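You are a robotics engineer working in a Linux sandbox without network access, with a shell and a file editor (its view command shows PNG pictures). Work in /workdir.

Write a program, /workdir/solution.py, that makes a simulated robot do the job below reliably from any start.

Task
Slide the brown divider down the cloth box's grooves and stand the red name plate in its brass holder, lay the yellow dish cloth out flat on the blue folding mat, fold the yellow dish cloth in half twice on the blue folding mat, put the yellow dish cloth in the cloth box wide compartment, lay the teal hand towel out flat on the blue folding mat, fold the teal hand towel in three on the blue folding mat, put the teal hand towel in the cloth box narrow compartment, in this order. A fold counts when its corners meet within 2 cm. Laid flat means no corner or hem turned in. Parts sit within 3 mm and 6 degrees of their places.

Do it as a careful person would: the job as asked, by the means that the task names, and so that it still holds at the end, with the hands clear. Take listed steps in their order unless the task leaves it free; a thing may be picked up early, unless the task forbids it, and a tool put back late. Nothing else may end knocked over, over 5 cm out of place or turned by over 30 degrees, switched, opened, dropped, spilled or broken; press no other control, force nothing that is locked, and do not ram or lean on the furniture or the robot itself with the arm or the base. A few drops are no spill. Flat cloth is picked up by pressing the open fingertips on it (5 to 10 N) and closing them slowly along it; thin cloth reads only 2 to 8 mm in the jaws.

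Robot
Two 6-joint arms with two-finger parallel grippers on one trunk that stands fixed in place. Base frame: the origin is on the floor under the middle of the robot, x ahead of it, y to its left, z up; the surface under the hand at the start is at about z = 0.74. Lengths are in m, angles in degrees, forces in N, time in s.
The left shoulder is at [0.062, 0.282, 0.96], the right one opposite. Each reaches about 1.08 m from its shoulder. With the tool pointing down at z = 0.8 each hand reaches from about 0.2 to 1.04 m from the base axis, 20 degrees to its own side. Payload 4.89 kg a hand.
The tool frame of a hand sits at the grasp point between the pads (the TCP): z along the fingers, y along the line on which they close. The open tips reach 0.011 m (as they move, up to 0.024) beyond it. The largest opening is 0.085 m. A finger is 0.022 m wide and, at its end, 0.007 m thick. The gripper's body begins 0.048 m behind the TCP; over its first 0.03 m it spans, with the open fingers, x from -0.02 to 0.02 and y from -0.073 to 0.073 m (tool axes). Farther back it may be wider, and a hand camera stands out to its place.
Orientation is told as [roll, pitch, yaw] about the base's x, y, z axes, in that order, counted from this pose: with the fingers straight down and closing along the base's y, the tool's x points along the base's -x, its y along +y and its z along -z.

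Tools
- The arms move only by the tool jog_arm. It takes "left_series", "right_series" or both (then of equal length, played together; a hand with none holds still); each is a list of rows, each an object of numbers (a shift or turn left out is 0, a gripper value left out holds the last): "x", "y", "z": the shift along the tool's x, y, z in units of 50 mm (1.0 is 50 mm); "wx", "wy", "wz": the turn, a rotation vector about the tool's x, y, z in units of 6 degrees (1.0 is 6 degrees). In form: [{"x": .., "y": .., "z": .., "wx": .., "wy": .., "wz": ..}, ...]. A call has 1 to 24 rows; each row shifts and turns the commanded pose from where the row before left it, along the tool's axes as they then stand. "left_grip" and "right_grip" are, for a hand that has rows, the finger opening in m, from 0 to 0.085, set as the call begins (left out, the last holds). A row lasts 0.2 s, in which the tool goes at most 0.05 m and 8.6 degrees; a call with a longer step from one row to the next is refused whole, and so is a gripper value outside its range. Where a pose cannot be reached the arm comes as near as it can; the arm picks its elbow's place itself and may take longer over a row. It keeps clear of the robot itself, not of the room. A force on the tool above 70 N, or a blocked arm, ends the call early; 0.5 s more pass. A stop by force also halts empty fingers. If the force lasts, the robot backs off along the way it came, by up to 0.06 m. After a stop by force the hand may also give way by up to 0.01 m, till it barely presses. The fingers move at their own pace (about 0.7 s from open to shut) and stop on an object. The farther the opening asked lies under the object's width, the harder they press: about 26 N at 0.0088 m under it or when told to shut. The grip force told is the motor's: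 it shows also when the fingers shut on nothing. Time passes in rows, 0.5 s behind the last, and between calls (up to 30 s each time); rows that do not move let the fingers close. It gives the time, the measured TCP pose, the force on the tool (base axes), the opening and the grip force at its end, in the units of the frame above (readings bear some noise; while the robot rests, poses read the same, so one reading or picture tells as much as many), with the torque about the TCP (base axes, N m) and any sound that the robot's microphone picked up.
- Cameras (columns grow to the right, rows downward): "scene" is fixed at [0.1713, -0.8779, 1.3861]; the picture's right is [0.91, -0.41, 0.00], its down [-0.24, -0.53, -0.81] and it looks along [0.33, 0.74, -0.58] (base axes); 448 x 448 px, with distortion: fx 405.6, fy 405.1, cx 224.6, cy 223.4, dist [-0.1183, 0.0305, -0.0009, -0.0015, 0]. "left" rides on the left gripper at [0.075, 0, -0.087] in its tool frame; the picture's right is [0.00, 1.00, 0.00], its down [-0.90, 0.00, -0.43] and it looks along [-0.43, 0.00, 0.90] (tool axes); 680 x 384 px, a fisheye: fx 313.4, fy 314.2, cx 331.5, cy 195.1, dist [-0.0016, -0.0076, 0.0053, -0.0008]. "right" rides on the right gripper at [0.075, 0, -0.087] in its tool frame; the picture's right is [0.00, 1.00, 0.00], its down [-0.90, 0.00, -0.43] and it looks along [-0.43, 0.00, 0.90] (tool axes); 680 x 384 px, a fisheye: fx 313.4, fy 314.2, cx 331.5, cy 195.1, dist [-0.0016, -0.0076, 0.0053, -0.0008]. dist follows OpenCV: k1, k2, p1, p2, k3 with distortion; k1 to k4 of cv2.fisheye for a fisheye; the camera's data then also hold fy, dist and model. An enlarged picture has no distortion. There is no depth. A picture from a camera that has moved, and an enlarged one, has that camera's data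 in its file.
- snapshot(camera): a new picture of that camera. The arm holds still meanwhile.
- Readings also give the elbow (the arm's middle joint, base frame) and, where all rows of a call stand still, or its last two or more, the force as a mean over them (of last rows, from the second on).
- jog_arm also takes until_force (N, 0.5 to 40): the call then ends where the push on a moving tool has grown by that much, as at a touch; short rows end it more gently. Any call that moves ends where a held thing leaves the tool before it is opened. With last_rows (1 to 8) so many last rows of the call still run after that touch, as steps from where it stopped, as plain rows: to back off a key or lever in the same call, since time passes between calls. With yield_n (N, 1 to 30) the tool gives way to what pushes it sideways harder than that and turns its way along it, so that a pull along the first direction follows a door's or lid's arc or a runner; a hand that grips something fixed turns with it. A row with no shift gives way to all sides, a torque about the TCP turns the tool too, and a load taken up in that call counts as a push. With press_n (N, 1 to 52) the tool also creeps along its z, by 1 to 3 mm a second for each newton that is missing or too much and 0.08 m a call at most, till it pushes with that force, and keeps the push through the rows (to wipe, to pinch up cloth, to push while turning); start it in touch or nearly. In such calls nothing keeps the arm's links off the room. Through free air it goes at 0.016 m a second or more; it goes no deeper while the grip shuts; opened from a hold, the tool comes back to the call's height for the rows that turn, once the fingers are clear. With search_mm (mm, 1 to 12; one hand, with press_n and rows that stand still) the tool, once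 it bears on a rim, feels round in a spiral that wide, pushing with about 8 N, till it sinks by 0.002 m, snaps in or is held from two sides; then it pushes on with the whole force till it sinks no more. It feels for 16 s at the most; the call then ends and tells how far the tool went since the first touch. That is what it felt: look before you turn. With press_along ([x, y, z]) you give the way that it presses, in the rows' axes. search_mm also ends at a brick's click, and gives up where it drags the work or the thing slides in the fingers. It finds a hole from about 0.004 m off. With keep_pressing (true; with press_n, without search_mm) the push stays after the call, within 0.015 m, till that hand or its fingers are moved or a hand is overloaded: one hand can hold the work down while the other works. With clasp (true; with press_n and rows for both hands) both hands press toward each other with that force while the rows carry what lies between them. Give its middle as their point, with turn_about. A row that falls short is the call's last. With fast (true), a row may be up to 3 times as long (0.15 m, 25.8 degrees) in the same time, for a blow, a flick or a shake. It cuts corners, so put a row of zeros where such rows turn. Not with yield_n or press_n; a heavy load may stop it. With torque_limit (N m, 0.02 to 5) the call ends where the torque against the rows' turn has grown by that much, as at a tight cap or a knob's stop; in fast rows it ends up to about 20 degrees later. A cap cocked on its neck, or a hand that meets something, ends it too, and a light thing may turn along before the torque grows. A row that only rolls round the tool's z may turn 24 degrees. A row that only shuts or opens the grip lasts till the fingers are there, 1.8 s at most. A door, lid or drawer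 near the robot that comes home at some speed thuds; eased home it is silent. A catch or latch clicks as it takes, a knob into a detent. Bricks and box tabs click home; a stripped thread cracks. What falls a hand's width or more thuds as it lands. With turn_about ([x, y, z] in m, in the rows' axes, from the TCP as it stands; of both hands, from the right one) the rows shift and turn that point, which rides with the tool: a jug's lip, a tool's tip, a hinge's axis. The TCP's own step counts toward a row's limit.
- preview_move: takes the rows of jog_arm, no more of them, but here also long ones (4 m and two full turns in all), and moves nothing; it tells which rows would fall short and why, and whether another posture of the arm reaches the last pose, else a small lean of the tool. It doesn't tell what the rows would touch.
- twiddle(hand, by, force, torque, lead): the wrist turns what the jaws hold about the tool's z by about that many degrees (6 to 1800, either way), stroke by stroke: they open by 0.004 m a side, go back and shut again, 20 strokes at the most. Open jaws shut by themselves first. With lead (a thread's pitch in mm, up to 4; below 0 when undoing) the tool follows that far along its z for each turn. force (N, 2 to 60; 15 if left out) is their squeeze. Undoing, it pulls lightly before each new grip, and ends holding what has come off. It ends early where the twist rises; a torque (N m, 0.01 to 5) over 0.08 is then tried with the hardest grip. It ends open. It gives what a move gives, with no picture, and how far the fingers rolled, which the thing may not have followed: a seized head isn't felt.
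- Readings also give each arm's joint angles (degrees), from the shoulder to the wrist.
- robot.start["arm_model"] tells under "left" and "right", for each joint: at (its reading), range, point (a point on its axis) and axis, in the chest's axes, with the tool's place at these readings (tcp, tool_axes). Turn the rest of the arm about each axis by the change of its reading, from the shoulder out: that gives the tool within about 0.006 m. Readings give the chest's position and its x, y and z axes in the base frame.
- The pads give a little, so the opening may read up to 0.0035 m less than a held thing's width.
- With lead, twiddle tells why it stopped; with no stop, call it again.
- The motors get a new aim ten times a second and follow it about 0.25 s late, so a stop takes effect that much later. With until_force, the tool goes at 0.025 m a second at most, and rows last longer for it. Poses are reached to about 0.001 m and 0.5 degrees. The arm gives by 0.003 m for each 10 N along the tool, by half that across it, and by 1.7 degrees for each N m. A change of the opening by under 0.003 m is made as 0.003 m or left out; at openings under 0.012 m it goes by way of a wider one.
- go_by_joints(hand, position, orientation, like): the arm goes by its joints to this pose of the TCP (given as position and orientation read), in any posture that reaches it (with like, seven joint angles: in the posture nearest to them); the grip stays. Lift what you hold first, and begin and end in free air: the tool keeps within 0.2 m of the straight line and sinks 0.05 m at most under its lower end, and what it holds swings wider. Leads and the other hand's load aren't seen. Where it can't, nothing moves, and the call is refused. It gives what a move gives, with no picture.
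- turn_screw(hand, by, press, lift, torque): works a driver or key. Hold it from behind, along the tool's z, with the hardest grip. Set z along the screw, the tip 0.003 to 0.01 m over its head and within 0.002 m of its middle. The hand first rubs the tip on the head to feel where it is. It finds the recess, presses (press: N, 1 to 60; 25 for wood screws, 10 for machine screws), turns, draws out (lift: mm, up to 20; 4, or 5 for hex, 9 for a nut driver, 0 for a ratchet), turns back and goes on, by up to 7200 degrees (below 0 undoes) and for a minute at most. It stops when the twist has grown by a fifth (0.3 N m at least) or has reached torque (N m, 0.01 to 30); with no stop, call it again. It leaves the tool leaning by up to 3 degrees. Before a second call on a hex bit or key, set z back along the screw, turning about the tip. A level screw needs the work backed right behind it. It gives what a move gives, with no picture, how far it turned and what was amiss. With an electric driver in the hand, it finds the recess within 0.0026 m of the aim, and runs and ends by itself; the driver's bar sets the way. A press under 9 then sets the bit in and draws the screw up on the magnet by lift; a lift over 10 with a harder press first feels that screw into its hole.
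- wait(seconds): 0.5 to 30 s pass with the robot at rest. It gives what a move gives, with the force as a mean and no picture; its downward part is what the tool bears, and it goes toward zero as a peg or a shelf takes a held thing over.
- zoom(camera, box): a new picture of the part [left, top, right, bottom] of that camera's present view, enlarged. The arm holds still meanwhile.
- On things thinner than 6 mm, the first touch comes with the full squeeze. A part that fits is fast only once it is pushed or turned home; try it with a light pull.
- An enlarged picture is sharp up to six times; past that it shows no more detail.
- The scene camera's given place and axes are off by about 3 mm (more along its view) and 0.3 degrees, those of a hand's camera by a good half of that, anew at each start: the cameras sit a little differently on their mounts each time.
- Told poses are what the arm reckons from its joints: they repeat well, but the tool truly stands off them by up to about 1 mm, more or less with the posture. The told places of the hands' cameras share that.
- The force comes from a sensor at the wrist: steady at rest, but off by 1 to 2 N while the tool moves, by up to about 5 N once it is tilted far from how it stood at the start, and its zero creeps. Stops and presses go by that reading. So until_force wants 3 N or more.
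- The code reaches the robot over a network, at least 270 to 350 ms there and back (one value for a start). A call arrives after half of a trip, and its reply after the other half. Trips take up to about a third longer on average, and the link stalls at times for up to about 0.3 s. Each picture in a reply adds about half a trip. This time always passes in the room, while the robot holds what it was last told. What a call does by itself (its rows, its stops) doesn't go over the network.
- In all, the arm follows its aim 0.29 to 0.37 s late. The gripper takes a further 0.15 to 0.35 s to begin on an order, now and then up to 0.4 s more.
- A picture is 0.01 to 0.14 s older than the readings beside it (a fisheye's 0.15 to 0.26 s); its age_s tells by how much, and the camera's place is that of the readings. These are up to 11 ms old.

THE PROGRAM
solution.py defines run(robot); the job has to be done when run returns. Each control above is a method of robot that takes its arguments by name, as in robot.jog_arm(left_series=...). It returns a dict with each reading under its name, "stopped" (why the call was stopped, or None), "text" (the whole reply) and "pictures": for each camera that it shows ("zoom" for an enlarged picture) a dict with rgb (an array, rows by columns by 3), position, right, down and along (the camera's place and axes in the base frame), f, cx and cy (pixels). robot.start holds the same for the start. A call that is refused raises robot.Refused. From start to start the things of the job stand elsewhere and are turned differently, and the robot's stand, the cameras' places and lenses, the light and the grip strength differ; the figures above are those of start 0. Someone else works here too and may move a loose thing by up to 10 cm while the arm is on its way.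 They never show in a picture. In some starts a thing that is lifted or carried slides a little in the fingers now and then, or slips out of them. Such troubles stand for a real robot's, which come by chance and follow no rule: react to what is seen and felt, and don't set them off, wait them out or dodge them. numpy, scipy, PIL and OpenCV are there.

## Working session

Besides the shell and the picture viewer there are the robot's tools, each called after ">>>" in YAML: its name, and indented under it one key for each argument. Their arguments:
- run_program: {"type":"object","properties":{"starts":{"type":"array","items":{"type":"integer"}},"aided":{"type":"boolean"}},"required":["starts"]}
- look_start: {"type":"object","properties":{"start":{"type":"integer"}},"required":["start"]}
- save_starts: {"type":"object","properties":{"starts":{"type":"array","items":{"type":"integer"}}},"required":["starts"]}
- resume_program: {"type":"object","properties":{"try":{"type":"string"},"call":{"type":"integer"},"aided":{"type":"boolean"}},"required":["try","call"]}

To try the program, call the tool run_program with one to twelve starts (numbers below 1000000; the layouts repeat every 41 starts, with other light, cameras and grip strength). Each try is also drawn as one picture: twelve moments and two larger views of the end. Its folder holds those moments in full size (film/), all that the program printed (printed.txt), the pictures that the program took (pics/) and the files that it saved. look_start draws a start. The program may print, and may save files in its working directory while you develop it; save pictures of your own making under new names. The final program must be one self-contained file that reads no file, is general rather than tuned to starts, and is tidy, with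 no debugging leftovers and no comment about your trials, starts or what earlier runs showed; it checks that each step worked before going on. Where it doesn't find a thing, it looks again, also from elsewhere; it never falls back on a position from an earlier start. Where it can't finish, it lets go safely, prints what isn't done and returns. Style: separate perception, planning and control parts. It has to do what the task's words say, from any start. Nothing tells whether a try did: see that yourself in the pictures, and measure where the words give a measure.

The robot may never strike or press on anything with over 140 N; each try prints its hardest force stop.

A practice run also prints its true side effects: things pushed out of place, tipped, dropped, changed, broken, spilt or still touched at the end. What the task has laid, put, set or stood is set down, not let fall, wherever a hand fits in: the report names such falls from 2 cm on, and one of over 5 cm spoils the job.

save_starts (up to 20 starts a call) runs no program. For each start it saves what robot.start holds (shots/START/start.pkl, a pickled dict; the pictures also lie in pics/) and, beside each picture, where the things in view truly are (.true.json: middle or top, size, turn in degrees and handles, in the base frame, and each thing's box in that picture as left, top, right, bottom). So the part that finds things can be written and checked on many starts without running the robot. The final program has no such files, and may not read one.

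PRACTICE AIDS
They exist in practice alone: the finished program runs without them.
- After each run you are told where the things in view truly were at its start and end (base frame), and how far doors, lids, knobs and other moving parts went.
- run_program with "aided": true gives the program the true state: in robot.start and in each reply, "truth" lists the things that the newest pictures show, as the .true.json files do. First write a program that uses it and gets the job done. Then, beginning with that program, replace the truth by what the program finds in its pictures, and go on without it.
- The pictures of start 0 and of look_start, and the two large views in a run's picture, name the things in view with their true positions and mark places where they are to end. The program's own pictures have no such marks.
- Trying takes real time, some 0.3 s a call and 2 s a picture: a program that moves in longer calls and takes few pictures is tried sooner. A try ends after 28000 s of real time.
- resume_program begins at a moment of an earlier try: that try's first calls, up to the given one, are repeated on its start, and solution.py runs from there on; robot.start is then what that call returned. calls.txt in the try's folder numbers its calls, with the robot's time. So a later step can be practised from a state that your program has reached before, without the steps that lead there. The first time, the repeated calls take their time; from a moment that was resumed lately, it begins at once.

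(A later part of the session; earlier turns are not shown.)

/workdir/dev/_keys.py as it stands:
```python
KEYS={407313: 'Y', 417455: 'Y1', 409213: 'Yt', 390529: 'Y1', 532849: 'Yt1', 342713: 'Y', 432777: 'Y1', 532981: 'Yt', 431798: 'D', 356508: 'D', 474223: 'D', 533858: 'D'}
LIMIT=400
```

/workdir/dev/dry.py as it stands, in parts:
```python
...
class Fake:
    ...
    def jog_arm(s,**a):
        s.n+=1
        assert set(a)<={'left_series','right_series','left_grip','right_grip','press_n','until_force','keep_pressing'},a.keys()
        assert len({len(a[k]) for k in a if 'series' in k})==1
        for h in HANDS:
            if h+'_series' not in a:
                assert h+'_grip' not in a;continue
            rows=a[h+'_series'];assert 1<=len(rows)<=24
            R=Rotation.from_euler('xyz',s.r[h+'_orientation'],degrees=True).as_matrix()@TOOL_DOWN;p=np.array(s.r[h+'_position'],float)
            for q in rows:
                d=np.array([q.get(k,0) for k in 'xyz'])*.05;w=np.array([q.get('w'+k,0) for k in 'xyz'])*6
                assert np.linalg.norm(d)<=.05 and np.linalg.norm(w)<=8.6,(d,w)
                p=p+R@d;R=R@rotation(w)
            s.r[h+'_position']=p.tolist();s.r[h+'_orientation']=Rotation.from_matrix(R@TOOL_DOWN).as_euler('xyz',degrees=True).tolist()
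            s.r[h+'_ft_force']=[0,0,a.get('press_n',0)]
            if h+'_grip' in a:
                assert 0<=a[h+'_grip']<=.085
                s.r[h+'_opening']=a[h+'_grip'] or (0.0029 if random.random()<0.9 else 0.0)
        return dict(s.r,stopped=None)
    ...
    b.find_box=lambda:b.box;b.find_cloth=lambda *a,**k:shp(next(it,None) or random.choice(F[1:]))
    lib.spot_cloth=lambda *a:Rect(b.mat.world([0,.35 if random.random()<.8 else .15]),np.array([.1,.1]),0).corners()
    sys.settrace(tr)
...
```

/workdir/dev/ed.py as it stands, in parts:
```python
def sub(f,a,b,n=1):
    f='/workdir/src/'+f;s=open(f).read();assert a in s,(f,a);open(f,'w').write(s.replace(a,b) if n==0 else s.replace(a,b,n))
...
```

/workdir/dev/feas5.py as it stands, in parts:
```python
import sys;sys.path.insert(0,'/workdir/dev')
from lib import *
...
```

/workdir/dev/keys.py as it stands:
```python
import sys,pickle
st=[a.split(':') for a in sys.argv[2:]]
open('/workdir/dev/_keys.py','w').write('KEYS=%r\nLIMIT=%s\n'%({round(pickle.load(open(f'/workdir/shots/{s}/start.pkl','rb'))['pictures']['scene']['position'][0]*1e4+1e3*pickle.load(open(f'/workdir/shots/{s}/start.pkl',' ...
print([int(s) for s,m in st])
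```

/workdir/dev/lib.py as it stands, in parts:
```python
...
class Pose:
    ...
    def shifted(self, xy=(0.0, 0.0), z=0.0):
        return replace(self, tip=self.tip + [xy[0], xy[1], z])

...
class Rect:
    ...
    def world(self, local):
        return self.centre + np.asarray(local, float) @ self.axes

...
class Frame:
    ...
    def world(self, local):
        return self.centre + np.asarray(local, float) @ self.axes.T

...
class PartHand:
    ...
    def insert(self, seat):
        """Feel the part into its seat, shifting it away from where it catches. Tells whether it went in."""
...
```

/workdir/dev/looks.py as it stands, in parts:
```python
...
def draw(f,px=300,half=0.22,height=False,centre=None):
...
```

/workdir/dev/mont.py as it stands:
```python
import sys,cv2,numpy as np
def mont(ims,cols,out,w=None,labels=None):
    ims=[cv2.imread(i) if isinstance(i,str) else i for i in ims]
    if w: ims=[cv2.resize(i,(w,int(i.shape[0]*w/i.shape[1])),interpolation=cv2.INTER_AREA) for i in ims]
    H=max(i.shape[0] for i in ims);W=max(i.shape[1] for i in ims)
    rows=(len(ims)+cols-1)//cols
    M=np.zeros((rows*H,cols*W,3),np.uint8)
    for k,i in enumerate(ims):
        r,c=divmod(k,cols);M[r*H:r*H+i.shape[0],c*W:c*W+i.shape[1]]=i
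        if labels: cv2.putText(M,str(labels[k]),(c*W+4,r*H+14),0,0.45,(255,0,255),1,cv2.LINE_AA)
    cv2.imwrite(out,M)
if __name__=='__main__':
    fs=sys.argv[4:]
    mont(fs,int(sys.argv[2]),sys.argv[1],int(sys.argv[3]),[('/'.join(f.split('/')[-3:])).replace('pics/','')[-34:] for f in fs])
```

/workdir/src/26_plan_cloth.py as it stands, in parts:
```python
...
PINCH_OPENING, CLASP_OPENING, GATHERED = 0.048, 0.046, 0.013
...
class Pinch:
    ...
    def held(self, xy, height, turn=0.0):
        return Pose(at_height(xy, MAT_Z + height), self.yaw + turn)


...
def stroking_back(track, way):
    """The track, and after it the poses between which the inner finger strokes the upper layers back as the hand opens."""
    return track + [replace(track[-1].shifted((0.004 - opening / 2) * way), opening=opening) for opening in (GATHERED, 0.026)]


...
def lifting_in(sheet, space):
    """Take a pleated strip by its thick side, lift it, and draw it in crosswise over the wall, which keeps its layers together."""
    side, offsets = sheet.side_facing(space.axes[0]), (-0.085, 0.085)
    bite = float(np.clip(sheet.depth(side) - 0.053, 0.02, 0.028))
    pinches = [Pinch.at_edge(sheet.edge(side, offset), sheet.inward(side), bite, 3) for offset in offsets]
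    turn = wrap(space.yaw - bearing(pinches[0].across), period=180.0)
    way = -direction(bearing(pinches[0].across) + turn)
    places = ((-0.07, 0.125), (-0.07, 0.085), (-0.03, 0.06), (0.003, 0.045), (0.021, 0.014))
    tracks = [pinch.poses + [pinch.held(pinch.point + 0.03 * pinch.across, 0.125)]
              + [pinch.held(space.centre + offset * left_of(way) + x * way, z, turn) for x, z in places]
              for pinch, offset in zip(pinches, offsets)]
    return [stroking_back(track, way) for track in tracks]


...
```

```bash
cd /workdir; python3 - <<'EOF'
import sys;sys.path.insert(0,'/workdir/dev')
from ed import *
f='26_plan_cloth.py'
sub(f,"(-0.085, 0.085)","(-0.088, 0.088)")
sub(f,"pinch.held(space.centre + offset","pinch.held(space.world([0.0, 0.005]) + offset")
sub(f,"    return track + [replace(track[-1].shifted((0.004 - opening / 2) * way), opening=opening) for opening in (GATHERED, 0.026)]",
"""    return track + [replace(track[-1].shifted((0.004 - opening / 2) * way), lean=-3.0 * way, opening=opening)
                    for opening in (GATHERED, 0.026)]""")
EOF
dev/build.sh; python3 dev/feas5.py | awk '{print $1,$2,$3,$NF}' | tail -4; sed -i 's/.35 if random.random()<.8 else .15/.35 if random.random()<.8 or not seed else .15/; s/0.0029 if random.random()<0.9/0.0029 if random.random()<0.9 or not seed/' dev/dry.py;  python3 dev/dry.py 1 | head -20; python3 dev/keys.py 400 0:Y 17:Y 41:Y 48:Y 63:Y 7:Y 3:Y 9:Y 1:D 58:D 21:D 5:D; dev/b.sh dev/_keys.py dev/one.py
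```

```text
built
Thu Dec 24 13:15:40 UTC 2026
(0.67, -0.13) -3 rl0/14
(0.67, -0.13) 3 rl0/13
(0.67, 0.02) -3 rl0/0
(0.67, 0.02) 3 rl0/0
072_start22 0 done 88
072_start63 0 the yellow dish cloth does not lie neatly folded in its compartment 509
072_start16 0 done 47
072_start21 0 the teal hand towel does not lie neatly folded in its compartment 819
unrun 1761             self.rig.shift(hands, z=0.002, grip=0.0)
unrun 1771             return None
unrun 1779             self.dig(empty[0], opened[empty[0]], shut[empty[0]])
unrun 1782         self.gather(shut, opened, 2, CREEP_FORCE)
unrun 1783         return None
unrun 1786         rig = self.rig
unrun 1787         deeper = unit((shut.tip - opened.tip)[:2])
unrun 1788         rig.move({hand: replace(shut.shifted(0.006 * deeper, 0.008), lean=shut.lean - (shut.lean @ deeper) * deeper)})
unrun 1789         rig.hold([hand], grip=PINCH_OPENING)
unrun 1790         self.bear_down([hand], PINCH_FORCE)
unrun 1791         rig.hold([hand], grip=GATHERED, press_n=PINCH_FORCE)
unrun 1792         self.shut([hand])
unrun 1815             return False
unrun 1852         middle = np.mean([rig.pose(hand).tip[:2] for hand in hands], axis=0)
unrun 1853         shift = mat.world(np.clip(mat.local(middle), -0.06, 0.06)) - middle
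unrun 1854         rig.travel({hand: within_reach(hand, replace(rig.pose(hand).shifted(shift).at(MAT_Z + 0.02), lean=np.zeros(2)))
[0, 17, 41, 48, 63, 7, 3, 9, 1, 58, 21, 5]
built
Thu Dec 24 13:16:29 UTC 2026
```

>>> run_program:
  starts: [0,17,41,48,63,7,3,9,1,58,21,5]
  aided: true

```text
start 0: the program ran to its end; ended at 412 s after 193 calls; force stops 0; side effects: none; picture: runs/073_start0/film.png
truly, at the start (base frame, m): brown divider middle [0.751, -0.1, 0.768], turned -98.0 degrees; red name plate middle [0.81, -0.108, 0.781], turned -98.0 degrees; yellow dish cloth middle [0.49, 0.266, 0.76], its own corners [[0.451, 0.293, 0.741], [0.48, 0.198, 0.747], [0.558, 0.242, 0.741], [0.505, 0.369, 0.741]], 23% lying open; blue folding mat top [0.52, -0.03, 0.742], turned -90.0 degrees; cloth box wide compartment top [0.587, -0.38, 0.746], turned -90.0 degrees; teal hand towel middle [0.691, 0.291, 0.754], its own corners [[0.685, 0.426, 0.741], [0.767, 0.296, 0.741], [0.752, 0.17, 0.747], [0.609, 0.3, 0.741]], 43% lying open; cloth box narrow compartment top [0.433, -0.38, 0.746], turned -90.0 degrees; cloth box middle [0.535, -0.38, 0.758], turned -90.0 degrees; slotted rest middle [0.781, -0.104, 0.749], turned -98.0 degrees
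truly, at the end (base frame, m): brown divider middle [0.751, -0.1, 0.768], turned -98.0 degrees; red name plate middle [0.81, -0.108, 0.781], turned -98.0 degrees; yellow dish cloth middle [0.431, -0.029, 0.749], its own corners [[0.378, 0.153, 0.743], [0.574, -0.042, 0.743], [0.4, -0.208, 0.745], [0.49, -0.039, 0.743]], 50% lying open; blue folding mat top [0.52, -0.03, 0.742], turned -90.0 degrees; cloth box wide compartment top [0.587, -0.38, 0.746], turned -90.0 degrees; teal hand towel middle [0.691, 0.291, 0.754], its own corners [[0.685, 0.426, 0.741], [0.767, 0.296, 0.741], [0.752, 0.17, 0.747], [0.609, 0.3, 0.741]], 43% lying open; cloth box narrow compartment top [0.433, -0.38, 0.746], turned -90.0 degrees; slotted rest middle [0.781, -0.104, 0.749], turned -98.0 degrees; cloth box middle [0.535, -0.38, 0.758], turned -90.0 degrees
FAILED

start 17: the program ran to its end; ended at 323 s after 162 calls; force stops 0; side effects: none; picture: runs/073_start17/film.png
truly, at the start (base frame, m): brown divider middle [0.89, -0.248, 0.768], turned -91.0 degrees; red name plate middle [0.95, -0.248, 0.781], turned -91.0 degrees; yellow dish cloth middle [0.609, 0.177, 0.758], its own corners [[0.587, 0.185, 0.741], [0.597, 0.119, 0.741], [0.644, 0.171, 0.741], [0.604, 0.275, 0.742]], 25% lying open; blue folding mat top [0.67, -0.13, 0.742], turned -90.0 degrees; cloth box wide compartment top [0.737, -0.48, 0.746], turned -90.0 degrees; teal hand towel middle [0.86, 0.166, 0.755], its own corners [[0.894, 0.255, 0.765], [0.931, 0.177, 0.741], [0.938, 0.064, 0.741], [0.764, 0.152, 0.741]], 38% lying open; cloth box narrow compartment top [0.583, -0.48, 0.746], turned -90.0 degrees; cloth box middle [0.685, -0.48, 0.758], turned -90.0 degrees
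truly, at the end (base frame, m): brown divider middle [0.89, -0.248, 0.768], turned -91.0 degrees; red name plate middle [0.95, -0.248, 0.781], turned -91.0 degrees; yellow dish cloth middle [0.743, -0.505, 0.751], its own corners [[0.803, -0.44, 0.76], [0.809, -0.446, 0.761], [0.816, -0.438, 0.747], [0.821, -0.444, 0.747]], 26% lying open; blue folding mat top [0.67, -0.13, 0.742], turned -90.0 degrees; cloth box wide compartment top [0.737, -0.48, 0.746], turned -90.0 degrees; teal hand towel middle [0.86, 0.166, 0.755], its own corners [[0.894, 0.255, 0.765], [0.931, 0.177, 0.741], [0.938, 0.064, 0.741], [0.764, 0.152, 0.741]], 38% lying open; cloth box narrow compartment top [0.583, -0.48, 0.746], turned -90.0 degrees; cloth box middle [0.685, -0.48, 0.758], turned -90.0 degrees; slotted rest middle [0.92, -0.248, 0.749], turned -91.0 degrees
truly, parts that move: number thirty-four staff locker door turns from 0 (shut) to 92 (open) degrees: 0 at the start, 0 to 0 on the way, 0 at the end
DONE

start 41: the program ran to its end; ended at 459 s after 238 calls; force stops 0; side effects: none; picture: runs/073_start41/film.png
truly, at the start (base frame, m): brown divider middle [0.751, -0.1, 0.768], turned -98.0 degrees; red name plate middle [0.81, -0.108, 0.781], turned -98.0 degrees; yellow dish cloth middle [0.49, 0.266, 0.76], its own corners [[0.451, 0.293, 0.741], [0.48, 0.198, 0.747], [0.558, 0.242, 0.741], [0.505, 0.369, 0.741]], 23% lying open; blue folding mat top [0.52, -0.03, 0.742], turned -90.0 degrees; cloth box wide compartment top [0.587, -0.38, 0.746], turned -90.0 degrees; teal hand towel middle [0.691, 0.291, 0.754], its own corners [[0.685, 0.426, 0.741], [0.767, 0.296, 0.741], [0.752, 0.17, 0.747], [0.609, 0.3, 0.741]], 43% lying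 open; cloth box narrow compartment top [0.433, -0.38, 0.746], turned -90.0 degrees; cloth box middle [0.535, -0.38, 0.758], turned -90.0 degrees; slotted rest middle [0.781, -0.104, 0.749], turned -98.0 degrees
truly, at the end (base frame, m): brown divider middle [0.751, -0.1, 0.768], turned -98.0 degrees; red name plate middle [0.81, -0.108, 0.781], turned -98.0 degrees; yellow dish cloth middle [0.588, -0.398, 0.75], its own corners [[0.657, -0.332, 0.747], [0.657, -0.332, 0.75], [0.655, -0.329, 0.751], [0.654, -0.33, 0.763]], 25% lying open; blue folding mat top [0.52, -0.03, 0.742], turned -90.0 degrees; cloth box wide compartment top [0.587, -0.38, 0.746], turned -90.0 degrees; teal hand towel middle [0.691, 0.291, 0.754], its own corners [[0.685, 0.426, 0.741], [0.767, 0.296, 0.741], [0.752, 0.17, 0.747], [0.609, 0.3, 0.741]], 43% lying open; cloth box narrow compartment top [0.433, -0.38, 0.746], turned -90.0 degrees; cloth box middle [0.535, -0.38, 0.758], turned -90.0 degrees; slotted rest middle [0.781, -0.104, 0.749], turned -98.0 degrees
truly, parts that move: number thirty-four staff locker door turns from 0 (shut) to 92 (open) degrees: 0 at the start, 0 to 0 on the way, 0 at the end
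DONE

start 48: the program ran to its end; ended at 464 s after 223 calls; force stops 0; side effects: none; picture: runs/073_start48/film.png
truly, at the start (base frame, m): brown divider middle [0.764, -0.137, 0.768], turned -82.0 degrees; red name plate middle [0.823, -0.129, 0.781], turned -82.0 degrees; yellow dish cloth middle [0.465, 0.197, 0.76], its own corners [[0.442, 0.217, 0.741], [0.45, 0.134, 0.741], [0.519, 0.186, 0.741], [0.449, 0.303, 0.741]], 25% lying open; blue folding mat top [0.52, -0.08, 0.742], turned -90.0 degrees; cloth box wide compartment top [0.587, -0.43, 0.746], turned -90.0 degrees; teal hand towel middle [0.685, 0.207, 0.754], its own corners [[0.764, 0.254, 0.779], [0.758, 0.172, 0.741], [0.714, 0.081, 0.743], [0.553, 0.208, 0.741]], 45% lying open; cloth box narrow compartment top [0.433, -0.43, 0.746], turned -90.0 degrees; cloth box middle [0.535, -0.43, 0.758], turned -90.0 degrees; slotted rest middle [0.794, -0.133, 0.749], turned -82.0 degrees
truly, at the end (base frame, m): brown divider middle [0.764, -0.137, 0.768], turned -82.0 degrees; red name plate middle [0.823, -0.129, 0.781], turned -82.0 degrees; yellow dish cloth middle [0.597, -0.45, 0.752], its own corners [[0.652, -0.391, 0.76], [0.673, -0.39, 0.772], [0.668, -0.379, 0.748], [0.653, -0.388, 0.751]], 25% lying open; blue folding mat top [0.52, -0.08, 0.742], turned -90.0 degrees; cloth box wide compartment top [0.587, -0.43, 0.746], turned -90.0 degrees; teal hand towel middle [0.685, 0.207, 0.754], its own corners [[0.764, 0.254, 0.779], [0.758, 0.172, 0.741], [0.714, 0.081, 0.743], [0.553, 0.208, 0.741]], 45% lying open; cloth box narrow compartment top [0.433, -0.43, 0.746], turned -90.0 degrees; cloth box middle [0.535, -0.43, 0.758], turned -90.0 degrees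; slotted rest middle [0.794, -0.133, 0.749], turned -82.0 degrees
truly, parts that move: number thirty-four staff locker door turns from 0 (shut) to 92 (open) degrees: 0 at the start, 0 to 0 on the way, 0 at the end
FAILED

start 63: the program ran to its end; ended at 434 s after 206 calls; force stops 0; side effects: none; picture: runs/073_start63/film.png
truly, at the start (base frame, m): brown divider middle [0.738, -0.037, 0.768], turned -93.0 degrees; red name plate middle [0.798, -0.039, 0.781], turned -93.0 degrees; yellow dish cloth middle [0.486, 0.346, 0.758], its own corners [[0.46, 0.336, 0.741], [0.485, 0.278, 0.744], [0.562, 0.336, 0.741], [0.442, 0.438, 0.745]], 27% lying open; blue folding mat top [0.52, -0.03, 0.742], turned -90.0 degrees; cloth box wide compartment top [0.587, -0.38, 0.746], turned -90.0 degrees; teal hand towel middle [0.693, 0.253, 0.752], its own corners [[0.65, 0.385, 0.741], [0.769, 0.288, 0.741], [0.795, 0.16, 0.747], [0.593, 0.2, 0.741]], 48% lying open; cloth box narrow compartment top [0.433, -0.38, 0.746], turned -90.0 degrees; slotted rest middle [0.768, -0.038, 0.749], turned -93.0 degrees; cloth box middle [0.535, -0.38, 0.758], turned -90.0 degrees
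truly, at the end (base frame, m): brown divider middle [0.738, -0.037, 0.768], turned -93.0 degrees; red name plate middle [0.798, -0.039, 0.781], turned -93.0 degrees; yellow dish cloth middle [0.499, -0.066, 0.744], its own corners [[0.625, -0.215, 0.743], [0.647, 0.063, 0.749], [0.37, 0.09, 0.743], [0.36, -0.186, 0.746]], 97% lying open; blue folding mat top [0.52, -0.03, 0.742], turned -90.0 degrees; cloth box wide compartment top [0.587, -0.38, 0.746], turned -90.0 degrees; teal hand towel middle [0.693, 0.253, 0.752], its own corners [[0.65, 0.385, 0.741], [0.769, 0.288, 0.741], [0.795, 0.16, 0.747], [0.593, 0.2, 0.741]], 48% lying open; cloth box narrow compartment top [0.433, -0.38, 0.746], turned -90.0 degrees
truly, parts that move: broom cupboard door turns from 0 (shut) to 108 (open) degrees: 0 at the start, 0 to 0 on the way, 0 at the end
FAILED

start 7: the program ran to its end; ended at 494 s after 259 calls; force stops 0; side effects: none; picture: runs/073_start7/film.png
truly, at the start (base frame, m): brown divider middle [0.764, -0.137, 0.768], turned -82.0 degrees; red name plate middle [0.823, -0.129, 0.781], turned -82.0 degrees; yellow dish cloth middle [0.465, 0.197, 0.76], its own corners [[0.442, 0.217, 0.741], [0.45, 0.134, 0.741], [0.519, 0.186, 0.741], [0.449, 0.303, 0.741]], 25% lying open; blue folding mat top [0.52, -0.08, 0.742], turned -90.0 degrees; cloth box wide compartment top [0.587, -0.43, 0.746], turned -90.0 degrees; teal hand towel middle [0.685, 0.207, 0.754], its own corners [[0.764, 0.254, 0.779], [0.758, 0.172, 0.741], [0.714, 0.081, 0.743], [0.553, 0.208, 0.741]], 45% lying open; cloth box narrow compartment top [0.433, -0.43, 0.746], turned -90.0 degrees; cloth box middle [0.535, -0.43, 0.758], turned -90.0 degrees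; slotted rest middle [0.794, -0.133, 0.749], turned -82.0 degrees
truly, at the end (base frame, m): brown divider middle [0.764, -0.137, 0.768], turned -82.0 degrees; red name plate middle [0.823, -0.129, 0.781], turned -82.0 degrees; yellow dish cloth middle [0.591, -0.458, 0.751], its own corners [[0.662, -0.391, 0.754], [0.652, -0.388, 0.748], [0.666, -0.41, 0.76], [0.665, -0.392, 0.757]], 26% lying open; blue folding mat top [0.52, -0.08, 0.742], turned -90.0 degrees; cloth box wide compartment top [0.588, -0.43, 0.746], turned -90.0 degrees; teal hand towel middle [0.685, 0.207, 0.754], its own corners [[0.764, 0.254, 0.779], [0.758, 0.172, 0.741], [0.714, 0.081, 0.743], [0.553, 0.208, 0.741]], 45% lying open; cloth box narrow compartment top [0.434, -0.43, 0.746], turned -90.0 degrees; cloth box middle [0.535, -0.43, 0.758], turned -90.0 degrees; slotted rest middle [0.794, -0.133, 0.749], turned -82.0 degrees
truly, parts that move: number thirty-four staff locker door turns from 0 (shut) to 92 (open) degrees: 0 at the start, 0 to 0 on the way, 0 at the end
DONE

start 3: the program ran to its end; ended at 366 s after 179 calls; force stops 0; side effects: none; picture: runs/073_start3/film.png
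truly, at the start (base frame, m): brown divider middle [0.828, -0.113, 0.768], turned -93.0 degrees; red name plate middle [0.888, -0.116, 0.781], turned -93.0 degrees; yellow dish cloth middle [0.572, 0.214, 0.756], its own corners [[0.544, 0.204, 0.741], [0.568, 0.14, 0.741], [0.624, 0.221, 0.741], [0.513, 0.308, 0.741]], 29% lying open; blue folding mat top [0.62, -0.13, 0.742], turned -90.0 degrees; cloth box wide compartment top [0.687, -0.48, 0.746], turned -90.0 degrees; teal hand towel middle [0.795, 0.177, 0.755], its own corners [[0.855, 0.257, 0.754], [0.864, 0.179, 0.741], [0.845, 0.062, 0.747], [0.692, 0.166, 0.741]], 36% lying open; cloth box narrow compartment top [0.533, -0.48, 0.746], turned -90.0 degrees; cloth box middle [0.635, -0.48, 0.758], turned -90.0 degrees; slotted rest middle [0.858, -0.114, 0.749], turned -93.0 degrees
truly, at the end (base frame, m): brown divider middle [0.828, -0.113, 0.768], turned -93.0 degrees; red name plate middle [0.888, -0.116, 0.781], turned -93.0 degrees; yellow dish cloth middle [0.689, -0.513, 0.751], its own corners [[0.745, -0.435, 0.754], [0.752, -0.446, 0.765], [0.756, -0.447, 0.748], [0.763, -0.458, 0.747]], 27% lying open; blue folding mat top [0.62, -0.13, 0.742], turned -90.0 degrees; cloth box wide compartment top [0.688, -0.48, 0.746], turned -90.0 degrees; teal hand towel middle [0.795, 0.177, 0.755], its own corners [[0.855, 0.257, 0.754], [0.864, 0.179, 0.741], [0.845, 0.062, 0.747], [0.692, 0.166, 0.741]], 36% lying open; cloth box narrow compartment top [0.534, -0.48, 0.746], turned -90.0 degrees; cloth box middle [0.635, -0.48, 0.758], turned -90.0 degrees
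truly, parts that move: broom cupboard door turns from 0 (shut) to 108 (open) degrees: 0 at the start, 0 to 0 on the way, 0 at the end; number thirty-four staff locker door turns from 0 (shut) to 92 (open) degrees: 0 at the start, 0 to 0 on the way, 0 at the end
DONE

start 9: the program ran to its end; ended at 384 s after 198 calls; force stops 0; side effects: none; picture: runs/073_start9/film.png
truly, at the start (base frame, m): brown divider middle [0.821, 0.02, 0.768], turned -111.0 degrees; red name plate middle [0.877, -0.001, 0.781], turned -111.0 degrees; yellow dish cloth middle [0.506, 0.377, 0.757], its own corners [[0.476, 0.396, 0.741], [0.47, 0.305, 0.742], [0.559, 0.352, 0.741], [0.497, 0.486, 0.741]], 25% lying open; blue folding mat top [0.57, 0.07, 0.742], turned -90.0 degrees; cloth box wide compartment top [0.637, -0.28, 0.746], turned -90.0 degrees; teal hand towel middle [0.691, 0.378, 0.751], its own corners [[0.706, 0.512, 0.741], [0.777, 0.406, 0.741], [0.765, 0.269, 0.747], [0.593, 0.314, 0.743]], 46% lying open; cloth box narrow compartment top [0.483, -0.28, 0.746], turned -90.0 degrees; cloth box middle [0.585, -0.28, 0.758], turned -90.0 degrees; slotted rest middle [0.849, 0.009, 0.749], turned -111.0 degrees
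truly, at the end (base frame, m): brown divider middle [0.823, 0.019, 0.768], turned -111.0 degrees; red name plate middle [0.877, -0.001, 0.781], turned -111.0 degrees; yellow dish cloth middle [0.634, -0.3, 0.752], its own corners [[0.707, -0.233, 0.751], [0.693, -0.232, 0.747], [0.699, -0.234, 0.763], [0.706, -0.232, 0.76]], 25% lying open; blue folding mat top [0.57, 0.07, 0.742], turned -90.0 degrees; cloth box wide compartment top [0.637, -0.28, 0.746], turned -90.0 degrees; teal hand towel middle [0.691, 0.378, 0.751], its own corners [[0.706, 0.512, 0.741], [0.777, 0.406, 0.741], [0.765, 0.269, 0.747], [0.593, 0.314, 0.743]], 46% lying open; cloth box narrow compartment top [0.483, -0.28, 0.746], turned -90.0 degrees; cloth box middle [0.585, -0.28, 0.758], turned -90.0 degrees; slotted rest middle [0.849, 0.009, 0.749], turned -111.0 degrees
truly, parts that move: number thirty-four staff locker door turns from 0 (shut) to 92 (open) degrees: 0 at the start, 0 to 0 on the way, 0 at the end
DONE

start 1: the program ran to its end; ended at 342 s after 178 calls; force stops 0; side effects: none; picture: runs/073_start1/film.png
truly, at the start (base frame, m): brown divider middle [0.774, -0.19, 0.768], turned -85.0 degrees; red name plate middle [0.833, -0.185, 0.781], turned -85.0 degrees; yellow dish cloth middle [0.484, 0.157, 0.757], its own corners [[0.466, 0.166, 0.741], [0.444, 0.1, 0.743], [0.569, 0.157, 0.741], [0.481, 0.259, 0.741]], 23% lying open; blue folding mat top [0.52, -0.13, 0.742], turned -90.0 degrees; cloth box wide compartment top [0.587, -0.48, 0.746], turned -90.0 degrees; teal hand towel middle [0.7, 0.173, 0.756], its own corners [[0.721, 0.269, 0.759], [0.763, 0.196, 0.741], [0.786, 0.088, 0.741], [0.601, 0.127, 0.742]], 38%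 lying open; cloth box narrow compartment top [0.433, -0.48, 0.746], turned -90.0 degrees; cloth box middle [0.535, -0.48, 0.758], turned -90.0 degrees; slotted rest middle [0.804, -0.187, 0.749], turned -85.0 degrees
truly, at the end (base frame, m): brown divider middle [0.494, -0.478, 0.768], turned -90.0 degrees; red name plate middle [0.834, -0.185, 0.781], turned -85.0 degrees; yellow dish cloth middle [0.484, 0.157, 0.757], its own corners [[0.466, 0.166, 0.741], [0.444, 0.1, 0.743], [0.569, 0.157, 0.741], [0.481, 0.259, 0.741]], 23% lying open; blue folding mat top [0.52, -0.13, 0.742], turned -90.0 degrees; cloth box wide compartment top [0.588, -0.479, 0.746], turned -90.0 degrees; teal hand towel middle [0.434, -0.473, 0.751], its own corners [[0.397, -0.347, 0.747], [0.388, -0.591, 0.748], [0.448, -0.599, 0.761], [0.473, -0.36, 0.771]], 34% lying open; cloth box narrow compartment top [0.434, -0.479, 0.746], turned -90.0 degrees; cloth box middle [0.535, -0.479, 0.758], turned -90.0 degrees
truly, parts that move: number thirty-four staff locker door turns from 0 (shut) to 92 (open) degrees: 0 at the start, 0 to 0 on the way, 0 at the end; broom cupboard door turns from 0 (shut) to 108 (open) degrees: 0 at the start, 0 to 0 on the way, 0 at the end
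DONE

start 58: the program ran to its end; ended at 424 s after 221 calls; force stops 0; side effects: none; picture: runs/073_start58/film.png
truly, at the start (base frame, m): brown divider middle [0.89, -0.248, 0.768], turned -91.0 degrees; red name plate middle [0.95, -0.248, 0.781], turned -91.0 degrees; yellow dish cloth middle [0.609, 0.177, 0.758], its own corners [[0.587, 0.185, 0.741], [0.597, 0.119, 0.741], [0.644, 0.171, 0.741], [0.604, 0.275, 0.742]], 25% lying open; blue folding mat top [0.67, -0.13, 0.742], turned -90.0 degrees; cloth box wide compartment top [0.737, -0.48, 0.746], turned -90.0 degrees; teal hand towel middle [0.86, 0.166, 0.755], its own corners [[0.894, 0.255, 0.765], [0.931, 0.177, 0.741], [0.938, 0.064, 0.741], [0.764, 0.152, 0.741]], 38% lying open; cloth box narrow compartment top [0.583, -0.48, 0.746], turned -90.0 degrees; cloth box middle [0.685, -0.48, 0.758], turned -90.0 degrees; slotted rest middle [0.92, -0.248, 0.749], turned -91.0 degrees
truly, at the end (base frame, m): brown divider middle [0.646, -0.479, 0.768], turned 90.0 degrees; red name plate middle [0.95, -0.248, 0.781], turned -91.0 degrees; yellow dish cloth middle [0.609, 0.177, 0.758], its own corners [[0.587, 0.185, 0.741], [0.597, 0.119, 0.741], [0.644, 0.171, 0.741], [0.604, 0.275, 0.742]], 25% lying open; blue folding mat top [0.67, -0.13, 0.742], turned -90.0 degrees; cloth box wide compartment top [0.739, -0.48, 0.746], turned -90.0 degrees; teal hand towel middle [0.7, -0.171, 0.753], its own corners [[0.645, -0.242, 0.743], [0.549, -0.124, 0.752], [0.773, -0.057, 0.743], [0.817, -0.224, 0.748]], 60% lying open; cloth box narrow compartment top [0.585, -0.48, 0.746], turned -90.0 degrees; slotted rest middle [0.92, -0.248, 0.749], turned -91.0 degrees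; cloth box middle [0.686, -0.48, 0.758], turned -90.0 degrees
truly, parts that move: number thirty-four staff locker door turns from 0 (shut) to 92 (open) degrees: 0 at the start, 0 to 0 on the way, 0 at the end; broom cupboard door turns from 0 (shut) to 108 (open) degrees: 0 at the start, 0 to 0 on the way, 0 at the end
FAILED

start 21: the program ran to its end; ended at 403 s after 211 calls; force stops 0; side effects: none; picture: runs/073_start21/film.png
truly, at the start (base frame, m): brown divider middle [0.78, -0.033, 0.768], turned -90.0 degrees; red name plate middle [0.84, -0.033, 0.781], turned -90.0 degrees; yellow dish cloth middle [0.522, 0.34, 0.757], its own corners [[0.492, 0.355, 0.741], [0.485, 0.281, 0.741], [0.568, 0.328, 0.741], [0.506, 0.43, 0.741]], 29% lying open; blue folding mat top [0.57, -0.03, 0.742], turned -90.0 degrees; cloth box wide compartment top [0.637, -0.38, 0.746], turned -90.0 degrees; teal hand towel middle [0.748, 0.253, 0.753], its own corners [[0.824, 0.313, 0.769], [0.819, 0.217, 0.741], [0.785, 0.134, 0.758], [0.616, 0.248, 0.741]], 46% lying open; cloth box narrow compartment top [0.483, -0.38, 0.746], turned -90.0 degrees; cloth box middle [0.585, -0.38, 0.758], turned -90.0 degrees; slotted rest middle [0.81, -0.033, 0.749], turned -90.0 degrees
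truly, at the end (base frame, m): brown divider middle [0.545, -0.38, 0.768], turned -90.0 degrees; red name plate middle [0.841, -0.033, 0.781], turned -91.0 degrees; yellow dish cloth middle [0.522, 0.34, 0.757], its own corners [[0.492, 0.355, 0.741], [0.485, 0.281, 0.741], [0.568, 0.328, 0.741], [0.506, 0.43, 0.741]], 29% lying open; blue folding mat top [0.57, -0.03, 0.742], turned -90.0 degrees; cloth box wide compartment top [0.638, -0.38, 0.746], turned -90.0 degrees; teal hand towel middle [0.476, -0.377, 0.75], its own corners [[0.502, -0.252, 0.756], [0.507, -0.496, 0.762], [0.435, -0.503, 0.752], [0.433, -0.255, 0.747]], 36% lying open; cloth box narrow compartment top [0.484, -0.38, 0.746], turned -90.0 degrees; cloth box middle [0.585, -0.38, 0.758], turned -90.0 degrees
truly, parts that move: number thirty-four staff locker door turns from 0 (shut) to 92 (open) degrees: 0 at the start, 0 to 0 on the way, 0 at the end
DONE

start 5: the program ran to its end; ended at 427 s after 207 calls; force stops 0; side effects: none; picture: runs/073_start5/film.png
truly, at the start (base frame, m): brown divider middle [0.912, -0.01, 0.768], turned -105.0 degrees; red name plate middle [0.97, -0.026, 0.781], turned -105.0 degrees; yellow dish cloth middle [0.588, 0.305, 0.759], its own corners [[0.575, 0.319, 0.741], [0.546, 0.243, 0.743], [0.653, 0.286, 0.741], [0.567, 0.398, 0.741]], 23% lying open; blue folding mat top [0.67, 0.02, 0.742], turned -90.0 degrees; cloth box wide compartment top [0.738, -0.33, 0.746], turned -90.0 degrees; teal hand towel middle [0.805, 0.332, 0.752], its own corners [[0.843, 0.42, 0.762], [0.876, 0.336, 0.741], [0.869, 0.218, 0.743], [0.71, 0.331, 0.742]], 40% lying open; cloth box narrow compartment top [0.584, -0.33, 0.746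], turned -90.0 degrees; cloth box middle [0.685, -0.33, 0.758], turned -90.0 degrees; slotted rest middle [0.941, -0.018, 0.749], turned -105.0 degrees
truly, at the end (base frame, m): brown divider middle [0.644, -0.329, 0.768], turned -90.0 degrees; red name plate middle [0.97, -0.026, 0.781], turned -105.0 degrees; yellow dish cloth middle [0.588, 0.305, 0.759], its own corners [[0.575, 0.319, 0.741], [0.546, 0.243, 0.743], [0.653, 0.286, 0.741], [0.567, 0.398, 0.741]], 23% lying open; blue folding mat top [0.67, 0.02, 0.742], turned -90.0 degrees; cloth box wide compartment top [0.738, -0.33, 0.746], turned -90.0 degrees; teal hand towel middle [0.664, -0.021, 0.746], its own corners [[0.781, -0.07, 0.748], [0.784, 0.083, 0.753], [0.541, 0.095, 0.743], [0.618, -0.078, 0.748]], 82% lying open; cloth box narrow compartment top [0.584, -0.33, 0.746], turned -90.0 degrees; slotted rest middle [0.941, -0.018, 0.749], turned -105.0 degrees; cloth box middle [0.685, -0.33, 0.758], turned -90.0 degrees
truly, parts that move: number thirty-four staff locker door turns from 0 (shut) to 92 (open) degrees: 0 at the start, 0 to 0 on the way, 0 at the end
FAILED
```

```bash
cd /workdir; python3 dev/sumlog.py -a runs/073*
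```

```text
== runs/073_start0
   Done: fold mode Y
   0 y c23 0.200 [139 129 101 161] sd 18.0  top 55 l1.9 l1.1
   1 y c49 0.641 [296 257 248 119] sd 21.0  top 35 l0.0/r2.2 l5.6 l4.4/r1.5
   2 y c83 1.015 [289 287 283 286] sd 2.0  top 6 FLIP l6.7/r2.2 l0.0/r2.2
   3 y c109 0.470 [122 286 141 287] sd 4.0 H 22/3 top 17 UNFOLD r4.4 r0.0
   4 y c135 0.337 [77 227 160 272] sd 27.0  top 42 l3.7/r3.3 l3.3/r4.1
   5 y c163 0.338 [332 296 107 50] sd 43.0  top 37 l5.9/r4.8 l5.9/r3.7
   6 y c192 0.469 [246 144 131 312] sd 5.0  top 31 
== runs/073_start1
   Done: fold mode D
   0 t c68 0.347 [160 229 29 212] sd 18.0  top 44 l2.4/r3.2 l2.4/r4.5
   1 t c96 0.825 [212 248 236 201] sd 12.0  top 21 l2.9/r2.9 l1.6/r1.6
   2 t c124 1.009 [247 245 247 247] sd 3.0  top 15 F3 l2.4/r1.9
   3 t c143 0.309 [77 237 76 247] sd 3.0  top 23 STOW l3.2/r3.2
   4 t c177 0.319 [76 241 84 245] sd 3.0  top 29 
== runs/073_start17
   Done: fold mode Y
   0 y c23 0.229 [130 151 132 140] sd 16.0  top 54 l2.9/r2.9 l1.6/r2.3
   1 y c51 0.705 [268 198 292 221] sd 26.0  top 32 l4.4/r3.1 l1.6/r1.6
   2 y c78 1.013 [286 285 286 285] sd 2.0  top 10 FLIP l3.1/r3.6 l2.3/r0.0
   3 y c104 0.477 [144 286 130 283] sd 5.0 H 14/16 top 18 FLIP r7.3 r2.3
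   4 y c131 0.242 [146 139 134 143] sd 3.0 Q 26(xy 23) top 34 STOW r6.8
   5 y c161 0.234 [136 134 150 135] sd 4.0 Q 22(xy 18) top 32 
== runs/073_start21
   Done: fold mode D
   0 t c68 0.439 [175 187 111 190] sd 31.0  top 39 l2.7/r2.7 l1.5/r3.5
   1 t c97 0.929 [232 215 253 250] sd 9.0  top 17 s r2.0
   2 t c113 0.916 [228 220 250 241] sd 7.0  top 16 s r0.0
   3 t c128 0.915 [229 220 249 240] sd 8.0  top 16 l2.5/r2.7 l1.5/r1.5
   4 t c157 1.006 [246 247 249 242] sd 5.0  top 17 F3 l2.7/r2.7
   5 t c176 0.315 [77 251 77 243] sd 1.0  top 18 STOW l5.3/r2.7
   6 t c210 0.353 [92 244 83 249] sd 3.0  top 21 
== runs/073_start3
   Done: fold mode Y
   0 y c23 0.254 [140 168 143 152] sd 40.0  top 46 l2.0/r3.1 l6.4/r3.1
   1 y c51 0.710 [290 168 289 260] sd 42.0  top 36 l3.1/r2.8 l1.7/r1.7
   2 y c78 1.004 [286 287 282 284] sd 3.0  top 13 s l1.7
   3 y c94 0.998 [284 284 284 283] sd 1.0  top 9 FLIP l3.9/r1.7 l2.0/r0.0
   4 y c120 0.482 [138 285 139 281] sd 5.0 H 14/20 top 20 FLIP r4.5 r2.5
   5 y c148 0.254 [146 153 134 143] sd 5.0 Q 38(xy 38) top 37 STOW r5.3
   6 y c178 0.253 [141 146 151 138] sd 8.0 Q 30(xy 29) top 26 
== runs/073_start41
   Done: fold mode Y
   0 y c23 0.200 [140 133 98 161] sd 18.0  top 55 r2.9 r1.3
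   1 y c49 0.607 [204 246 143 348] sd 22.0  top 33 l2.9/r2.3 l2.9/r1.6
   2 y c77 0.631 [255 301 141 224] sd 4.0  top 33 l1.6/r7.5 !LOST
   3 y c98 0.553 [216 295 163 223] sd 48.0  top 32 l2.9/r2.3 l3.1/r2.1
   4 y c126 0.988 [290 280 278 287] sd 8.0  top 22 l2.9/r2.3 l1.6/r1.6
   5 y c154 1.013 [282 286 286 287] sd 1.0  top 10 FLIP l2.9/r2.9 l5.2/r2.3
   6 y c180 0.495 [140 284 139 289] sd 1.0 H 11/9 top 15 FLIP l6.5 l2.3
   7 y c207 0.252 [144 145 143 141] sd 2.0 Q 21(xy 8) top 22 STOW r6.0
   8 y c237 0.242 [140 142 142 138] sd 3.0 Q 16(xy 3) top 22 
== runs/073_start48
   Done: fold mode Y
   0 y c23 0.226 [121 155 126 151] sd 30.0  top 58 l2.7 l1.5
   1 y c49 0.306 [76 330 175 254] sd 25.0  top 64 l2.3/r8.0 l3.0/r0.0
   2 y c77 0.456 [43 227 235 276] sd 16.0  top 31 l0.0/r6.5 l2.3 l5.3/r3.4
   3 y c110 0.890 [277 247 284 271] sd 10.0  top 28 l2.3/r2.7 l1.5/r1.5
   4 y c138 1.005 [285 284 283 286] sd 4.0  top 15 FLIP l1.9/r3.0 l3.4/r1.9
   5 y c164 0.454 [129 277 130 292] sd 4.0 H 38/22 top 30 FLIP l5.3 l3.4
   6 y c192 0.234 [131 134 144 146] sd 7.0 Q 43(xy 33) top 32 STOW r5.7
   7 y c222 0.227 [126 134 146 140] sd 6.0 Q 29(xy 21) top 35 
== runs/073_start5
   Done: fold mode D
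   0 t c68 0.377 [156 184 80 213] sd 23.0  top 41 l1.9 l0.0
   1 t c94 0.494 [173 258 145 155] sd 11.0  top 29 l3.1/r6.0 l1.9/r2.9
   2 t c123 0.461 [236 206 185 79] sd 12.0  top 36 l2.9/r2.9 l0.0/r1.2
   3 t c150 0.636 [200 210 215 165] sd 8.0  top 40 l2.9/r7.7 l2.4/r1.9
   4 t c178 0.612 [175 168 210 216] sd 9.0  top 29 l2.9/r3.1 l1.7/r2.4
   5 t c207 0.821 [233 192 252 234] sd 32.0  top 25 
== runs/073_start58
   Done: fold mode D
   0 t c135 0.362 [189 206 50 187] sd 25.0  top 43 !NOPATH l3.1 l0.8
   1 t c161 0.508 [115 199 161 312] sd 44.0  top 35 l2.3/r6.0 l8.1/r2.9
   2 t c189 0.461 [219 296 39 192] sd 4.0  top 29 l2.3/r3.9 l0.0/r6.5
   3 t c221 0.566 [179 193 218 143] sd 14.0  top 48 
== runs/073_start63
   Done: fold mode Y
   0 y c23 0.242 [160 160 111 136] sd 21.0  top 58 l2.4/r4.0 l1.6/r2.4
   1 y c52 0.781 [257 208 306 238] sd 25.0  top 42 l2.4/r4.0 l1.6/r1.6
   2 y c80 1.013 [283 286 288 284] sd 2.0  top 11 FLIP l3.2/r2.0 l2.4/r0.0
   3 y c107 0.435 [120 286 127 284] sd 5.0 H 13/18 top 34 UNFOLD r5.6 r2.4
   4 y c135 0.355 [149 166 193 307] sd 18.0  top 54 l4.0/r3.6 l2.0/r1.6
   5 y c163 0.887 [288 285 264 243] sd 12.0  top 31 l3.6/r2.4 l1.6/r4.0
   6 y c191 0.987 [281 282 285 287] sd 11.0  top 20 s l0.0
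   7 y c206 0.983 [283 281 285 287] sd 12.0  top 16 s
== runs/073_start7
   Done: fold mode Y
   0 y c23 0.222 [118 166 129 134] sd 17.0  top 58 l1.6 l1.6
   1 y c50 0.615 [268 180 178 275] sd 17.0  top 38 l1.6/r2.4 !LOST
   2 y c69 0.518 [204 188 198 230] sd 16.0  top 42 l2.4/r2.4 l1.6/r1.9
   3 y c98 0.970 [271 272 292 288] sd 5.0  top 22 s r1.3
   4 y c114 1.005 [279 284 289 290] sd 2.0  top 13 s r1.9
   5 y c130 0.891 [234 270 282 292] sd 17.0  top 27 l4.0/r2.4 l1.6/r1.6
   6 y c158 1.015 [286 285 288 285] sd 4.0  top 12 s r1.3
   7 y c174 1.002 [283 283 287 284] sd 5.0  top 11 FLIP l4.8/r4.8 l2.9/r1.6
   8 y c201 0.489 [146 281 136 284] sd 3.0 H 17/11 top 16 FLIP l4.0 l2.4
   9 y c228 0.244 [146 144 137 135] sd 1.0 Q 19(xy 12) top 23 STOW r4.5
   10 y c258 0.245 [142 146 144 133] sd 3.0 Q 28(xy 26) top 29 
== runs/073_start9
   Done: fold mode Y
   0 y c23 0.224 [128 154 120 162] sd 34.0  top 50 
   1 y c29 0.224 [127 152 121 163] sd 35.0  top 50 l2.4/r5.3 l0.0/r4.6
   2 y c57 0.292 [178 211 84 142] sd 15.0  top 56 l5.9/r2.1 l5.3/r1.8
   3 y c84 0.600 [284 193 246 184] sd 16.0  top 40 l4.6/r2.4 l1.8/r1.8
   4 y c112 1.010 [287 284 284 287] sd 4.0  top 13 FLIP l2.4/r2.4 l2.8/r4.6
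   5 y c139 0.487 [139 290 136 285] sd 6.0 H 19/5 top 17 FLIP l7.7 l2.4
   6 y c167 0.242 [137 145 141 139] sd 3.0 Q 17(xy 14) top 31 STOW r5.6
   7 y c197 0.233 [132 140 142 136] sd 2.0 Q 18(xy 14) top 32 
```

```bash
cd /workdir; cat > /tmp/h.py <<'EOF'
import sys;sys.path.insert(0,'/workdir/dev')
from looks import *
ims=[]
for s,n in ((0,2),(17,2),(3,3),(41,5),(48,4),(63,2),(7,7),(9,4)):
    f='/workdir/runs/073_start%d/look_%02d.pkl'
    ims+=[draw(f%(s,n),260,None,height=0.026),draw(f%(s,n+1),260,None),draw(f%(s,n+1),260,None,height=0.026)]
mont(ims,6,'/tmp/m.png')
EOF
python3 /tmp/h.py
```

```text
(no output)
```

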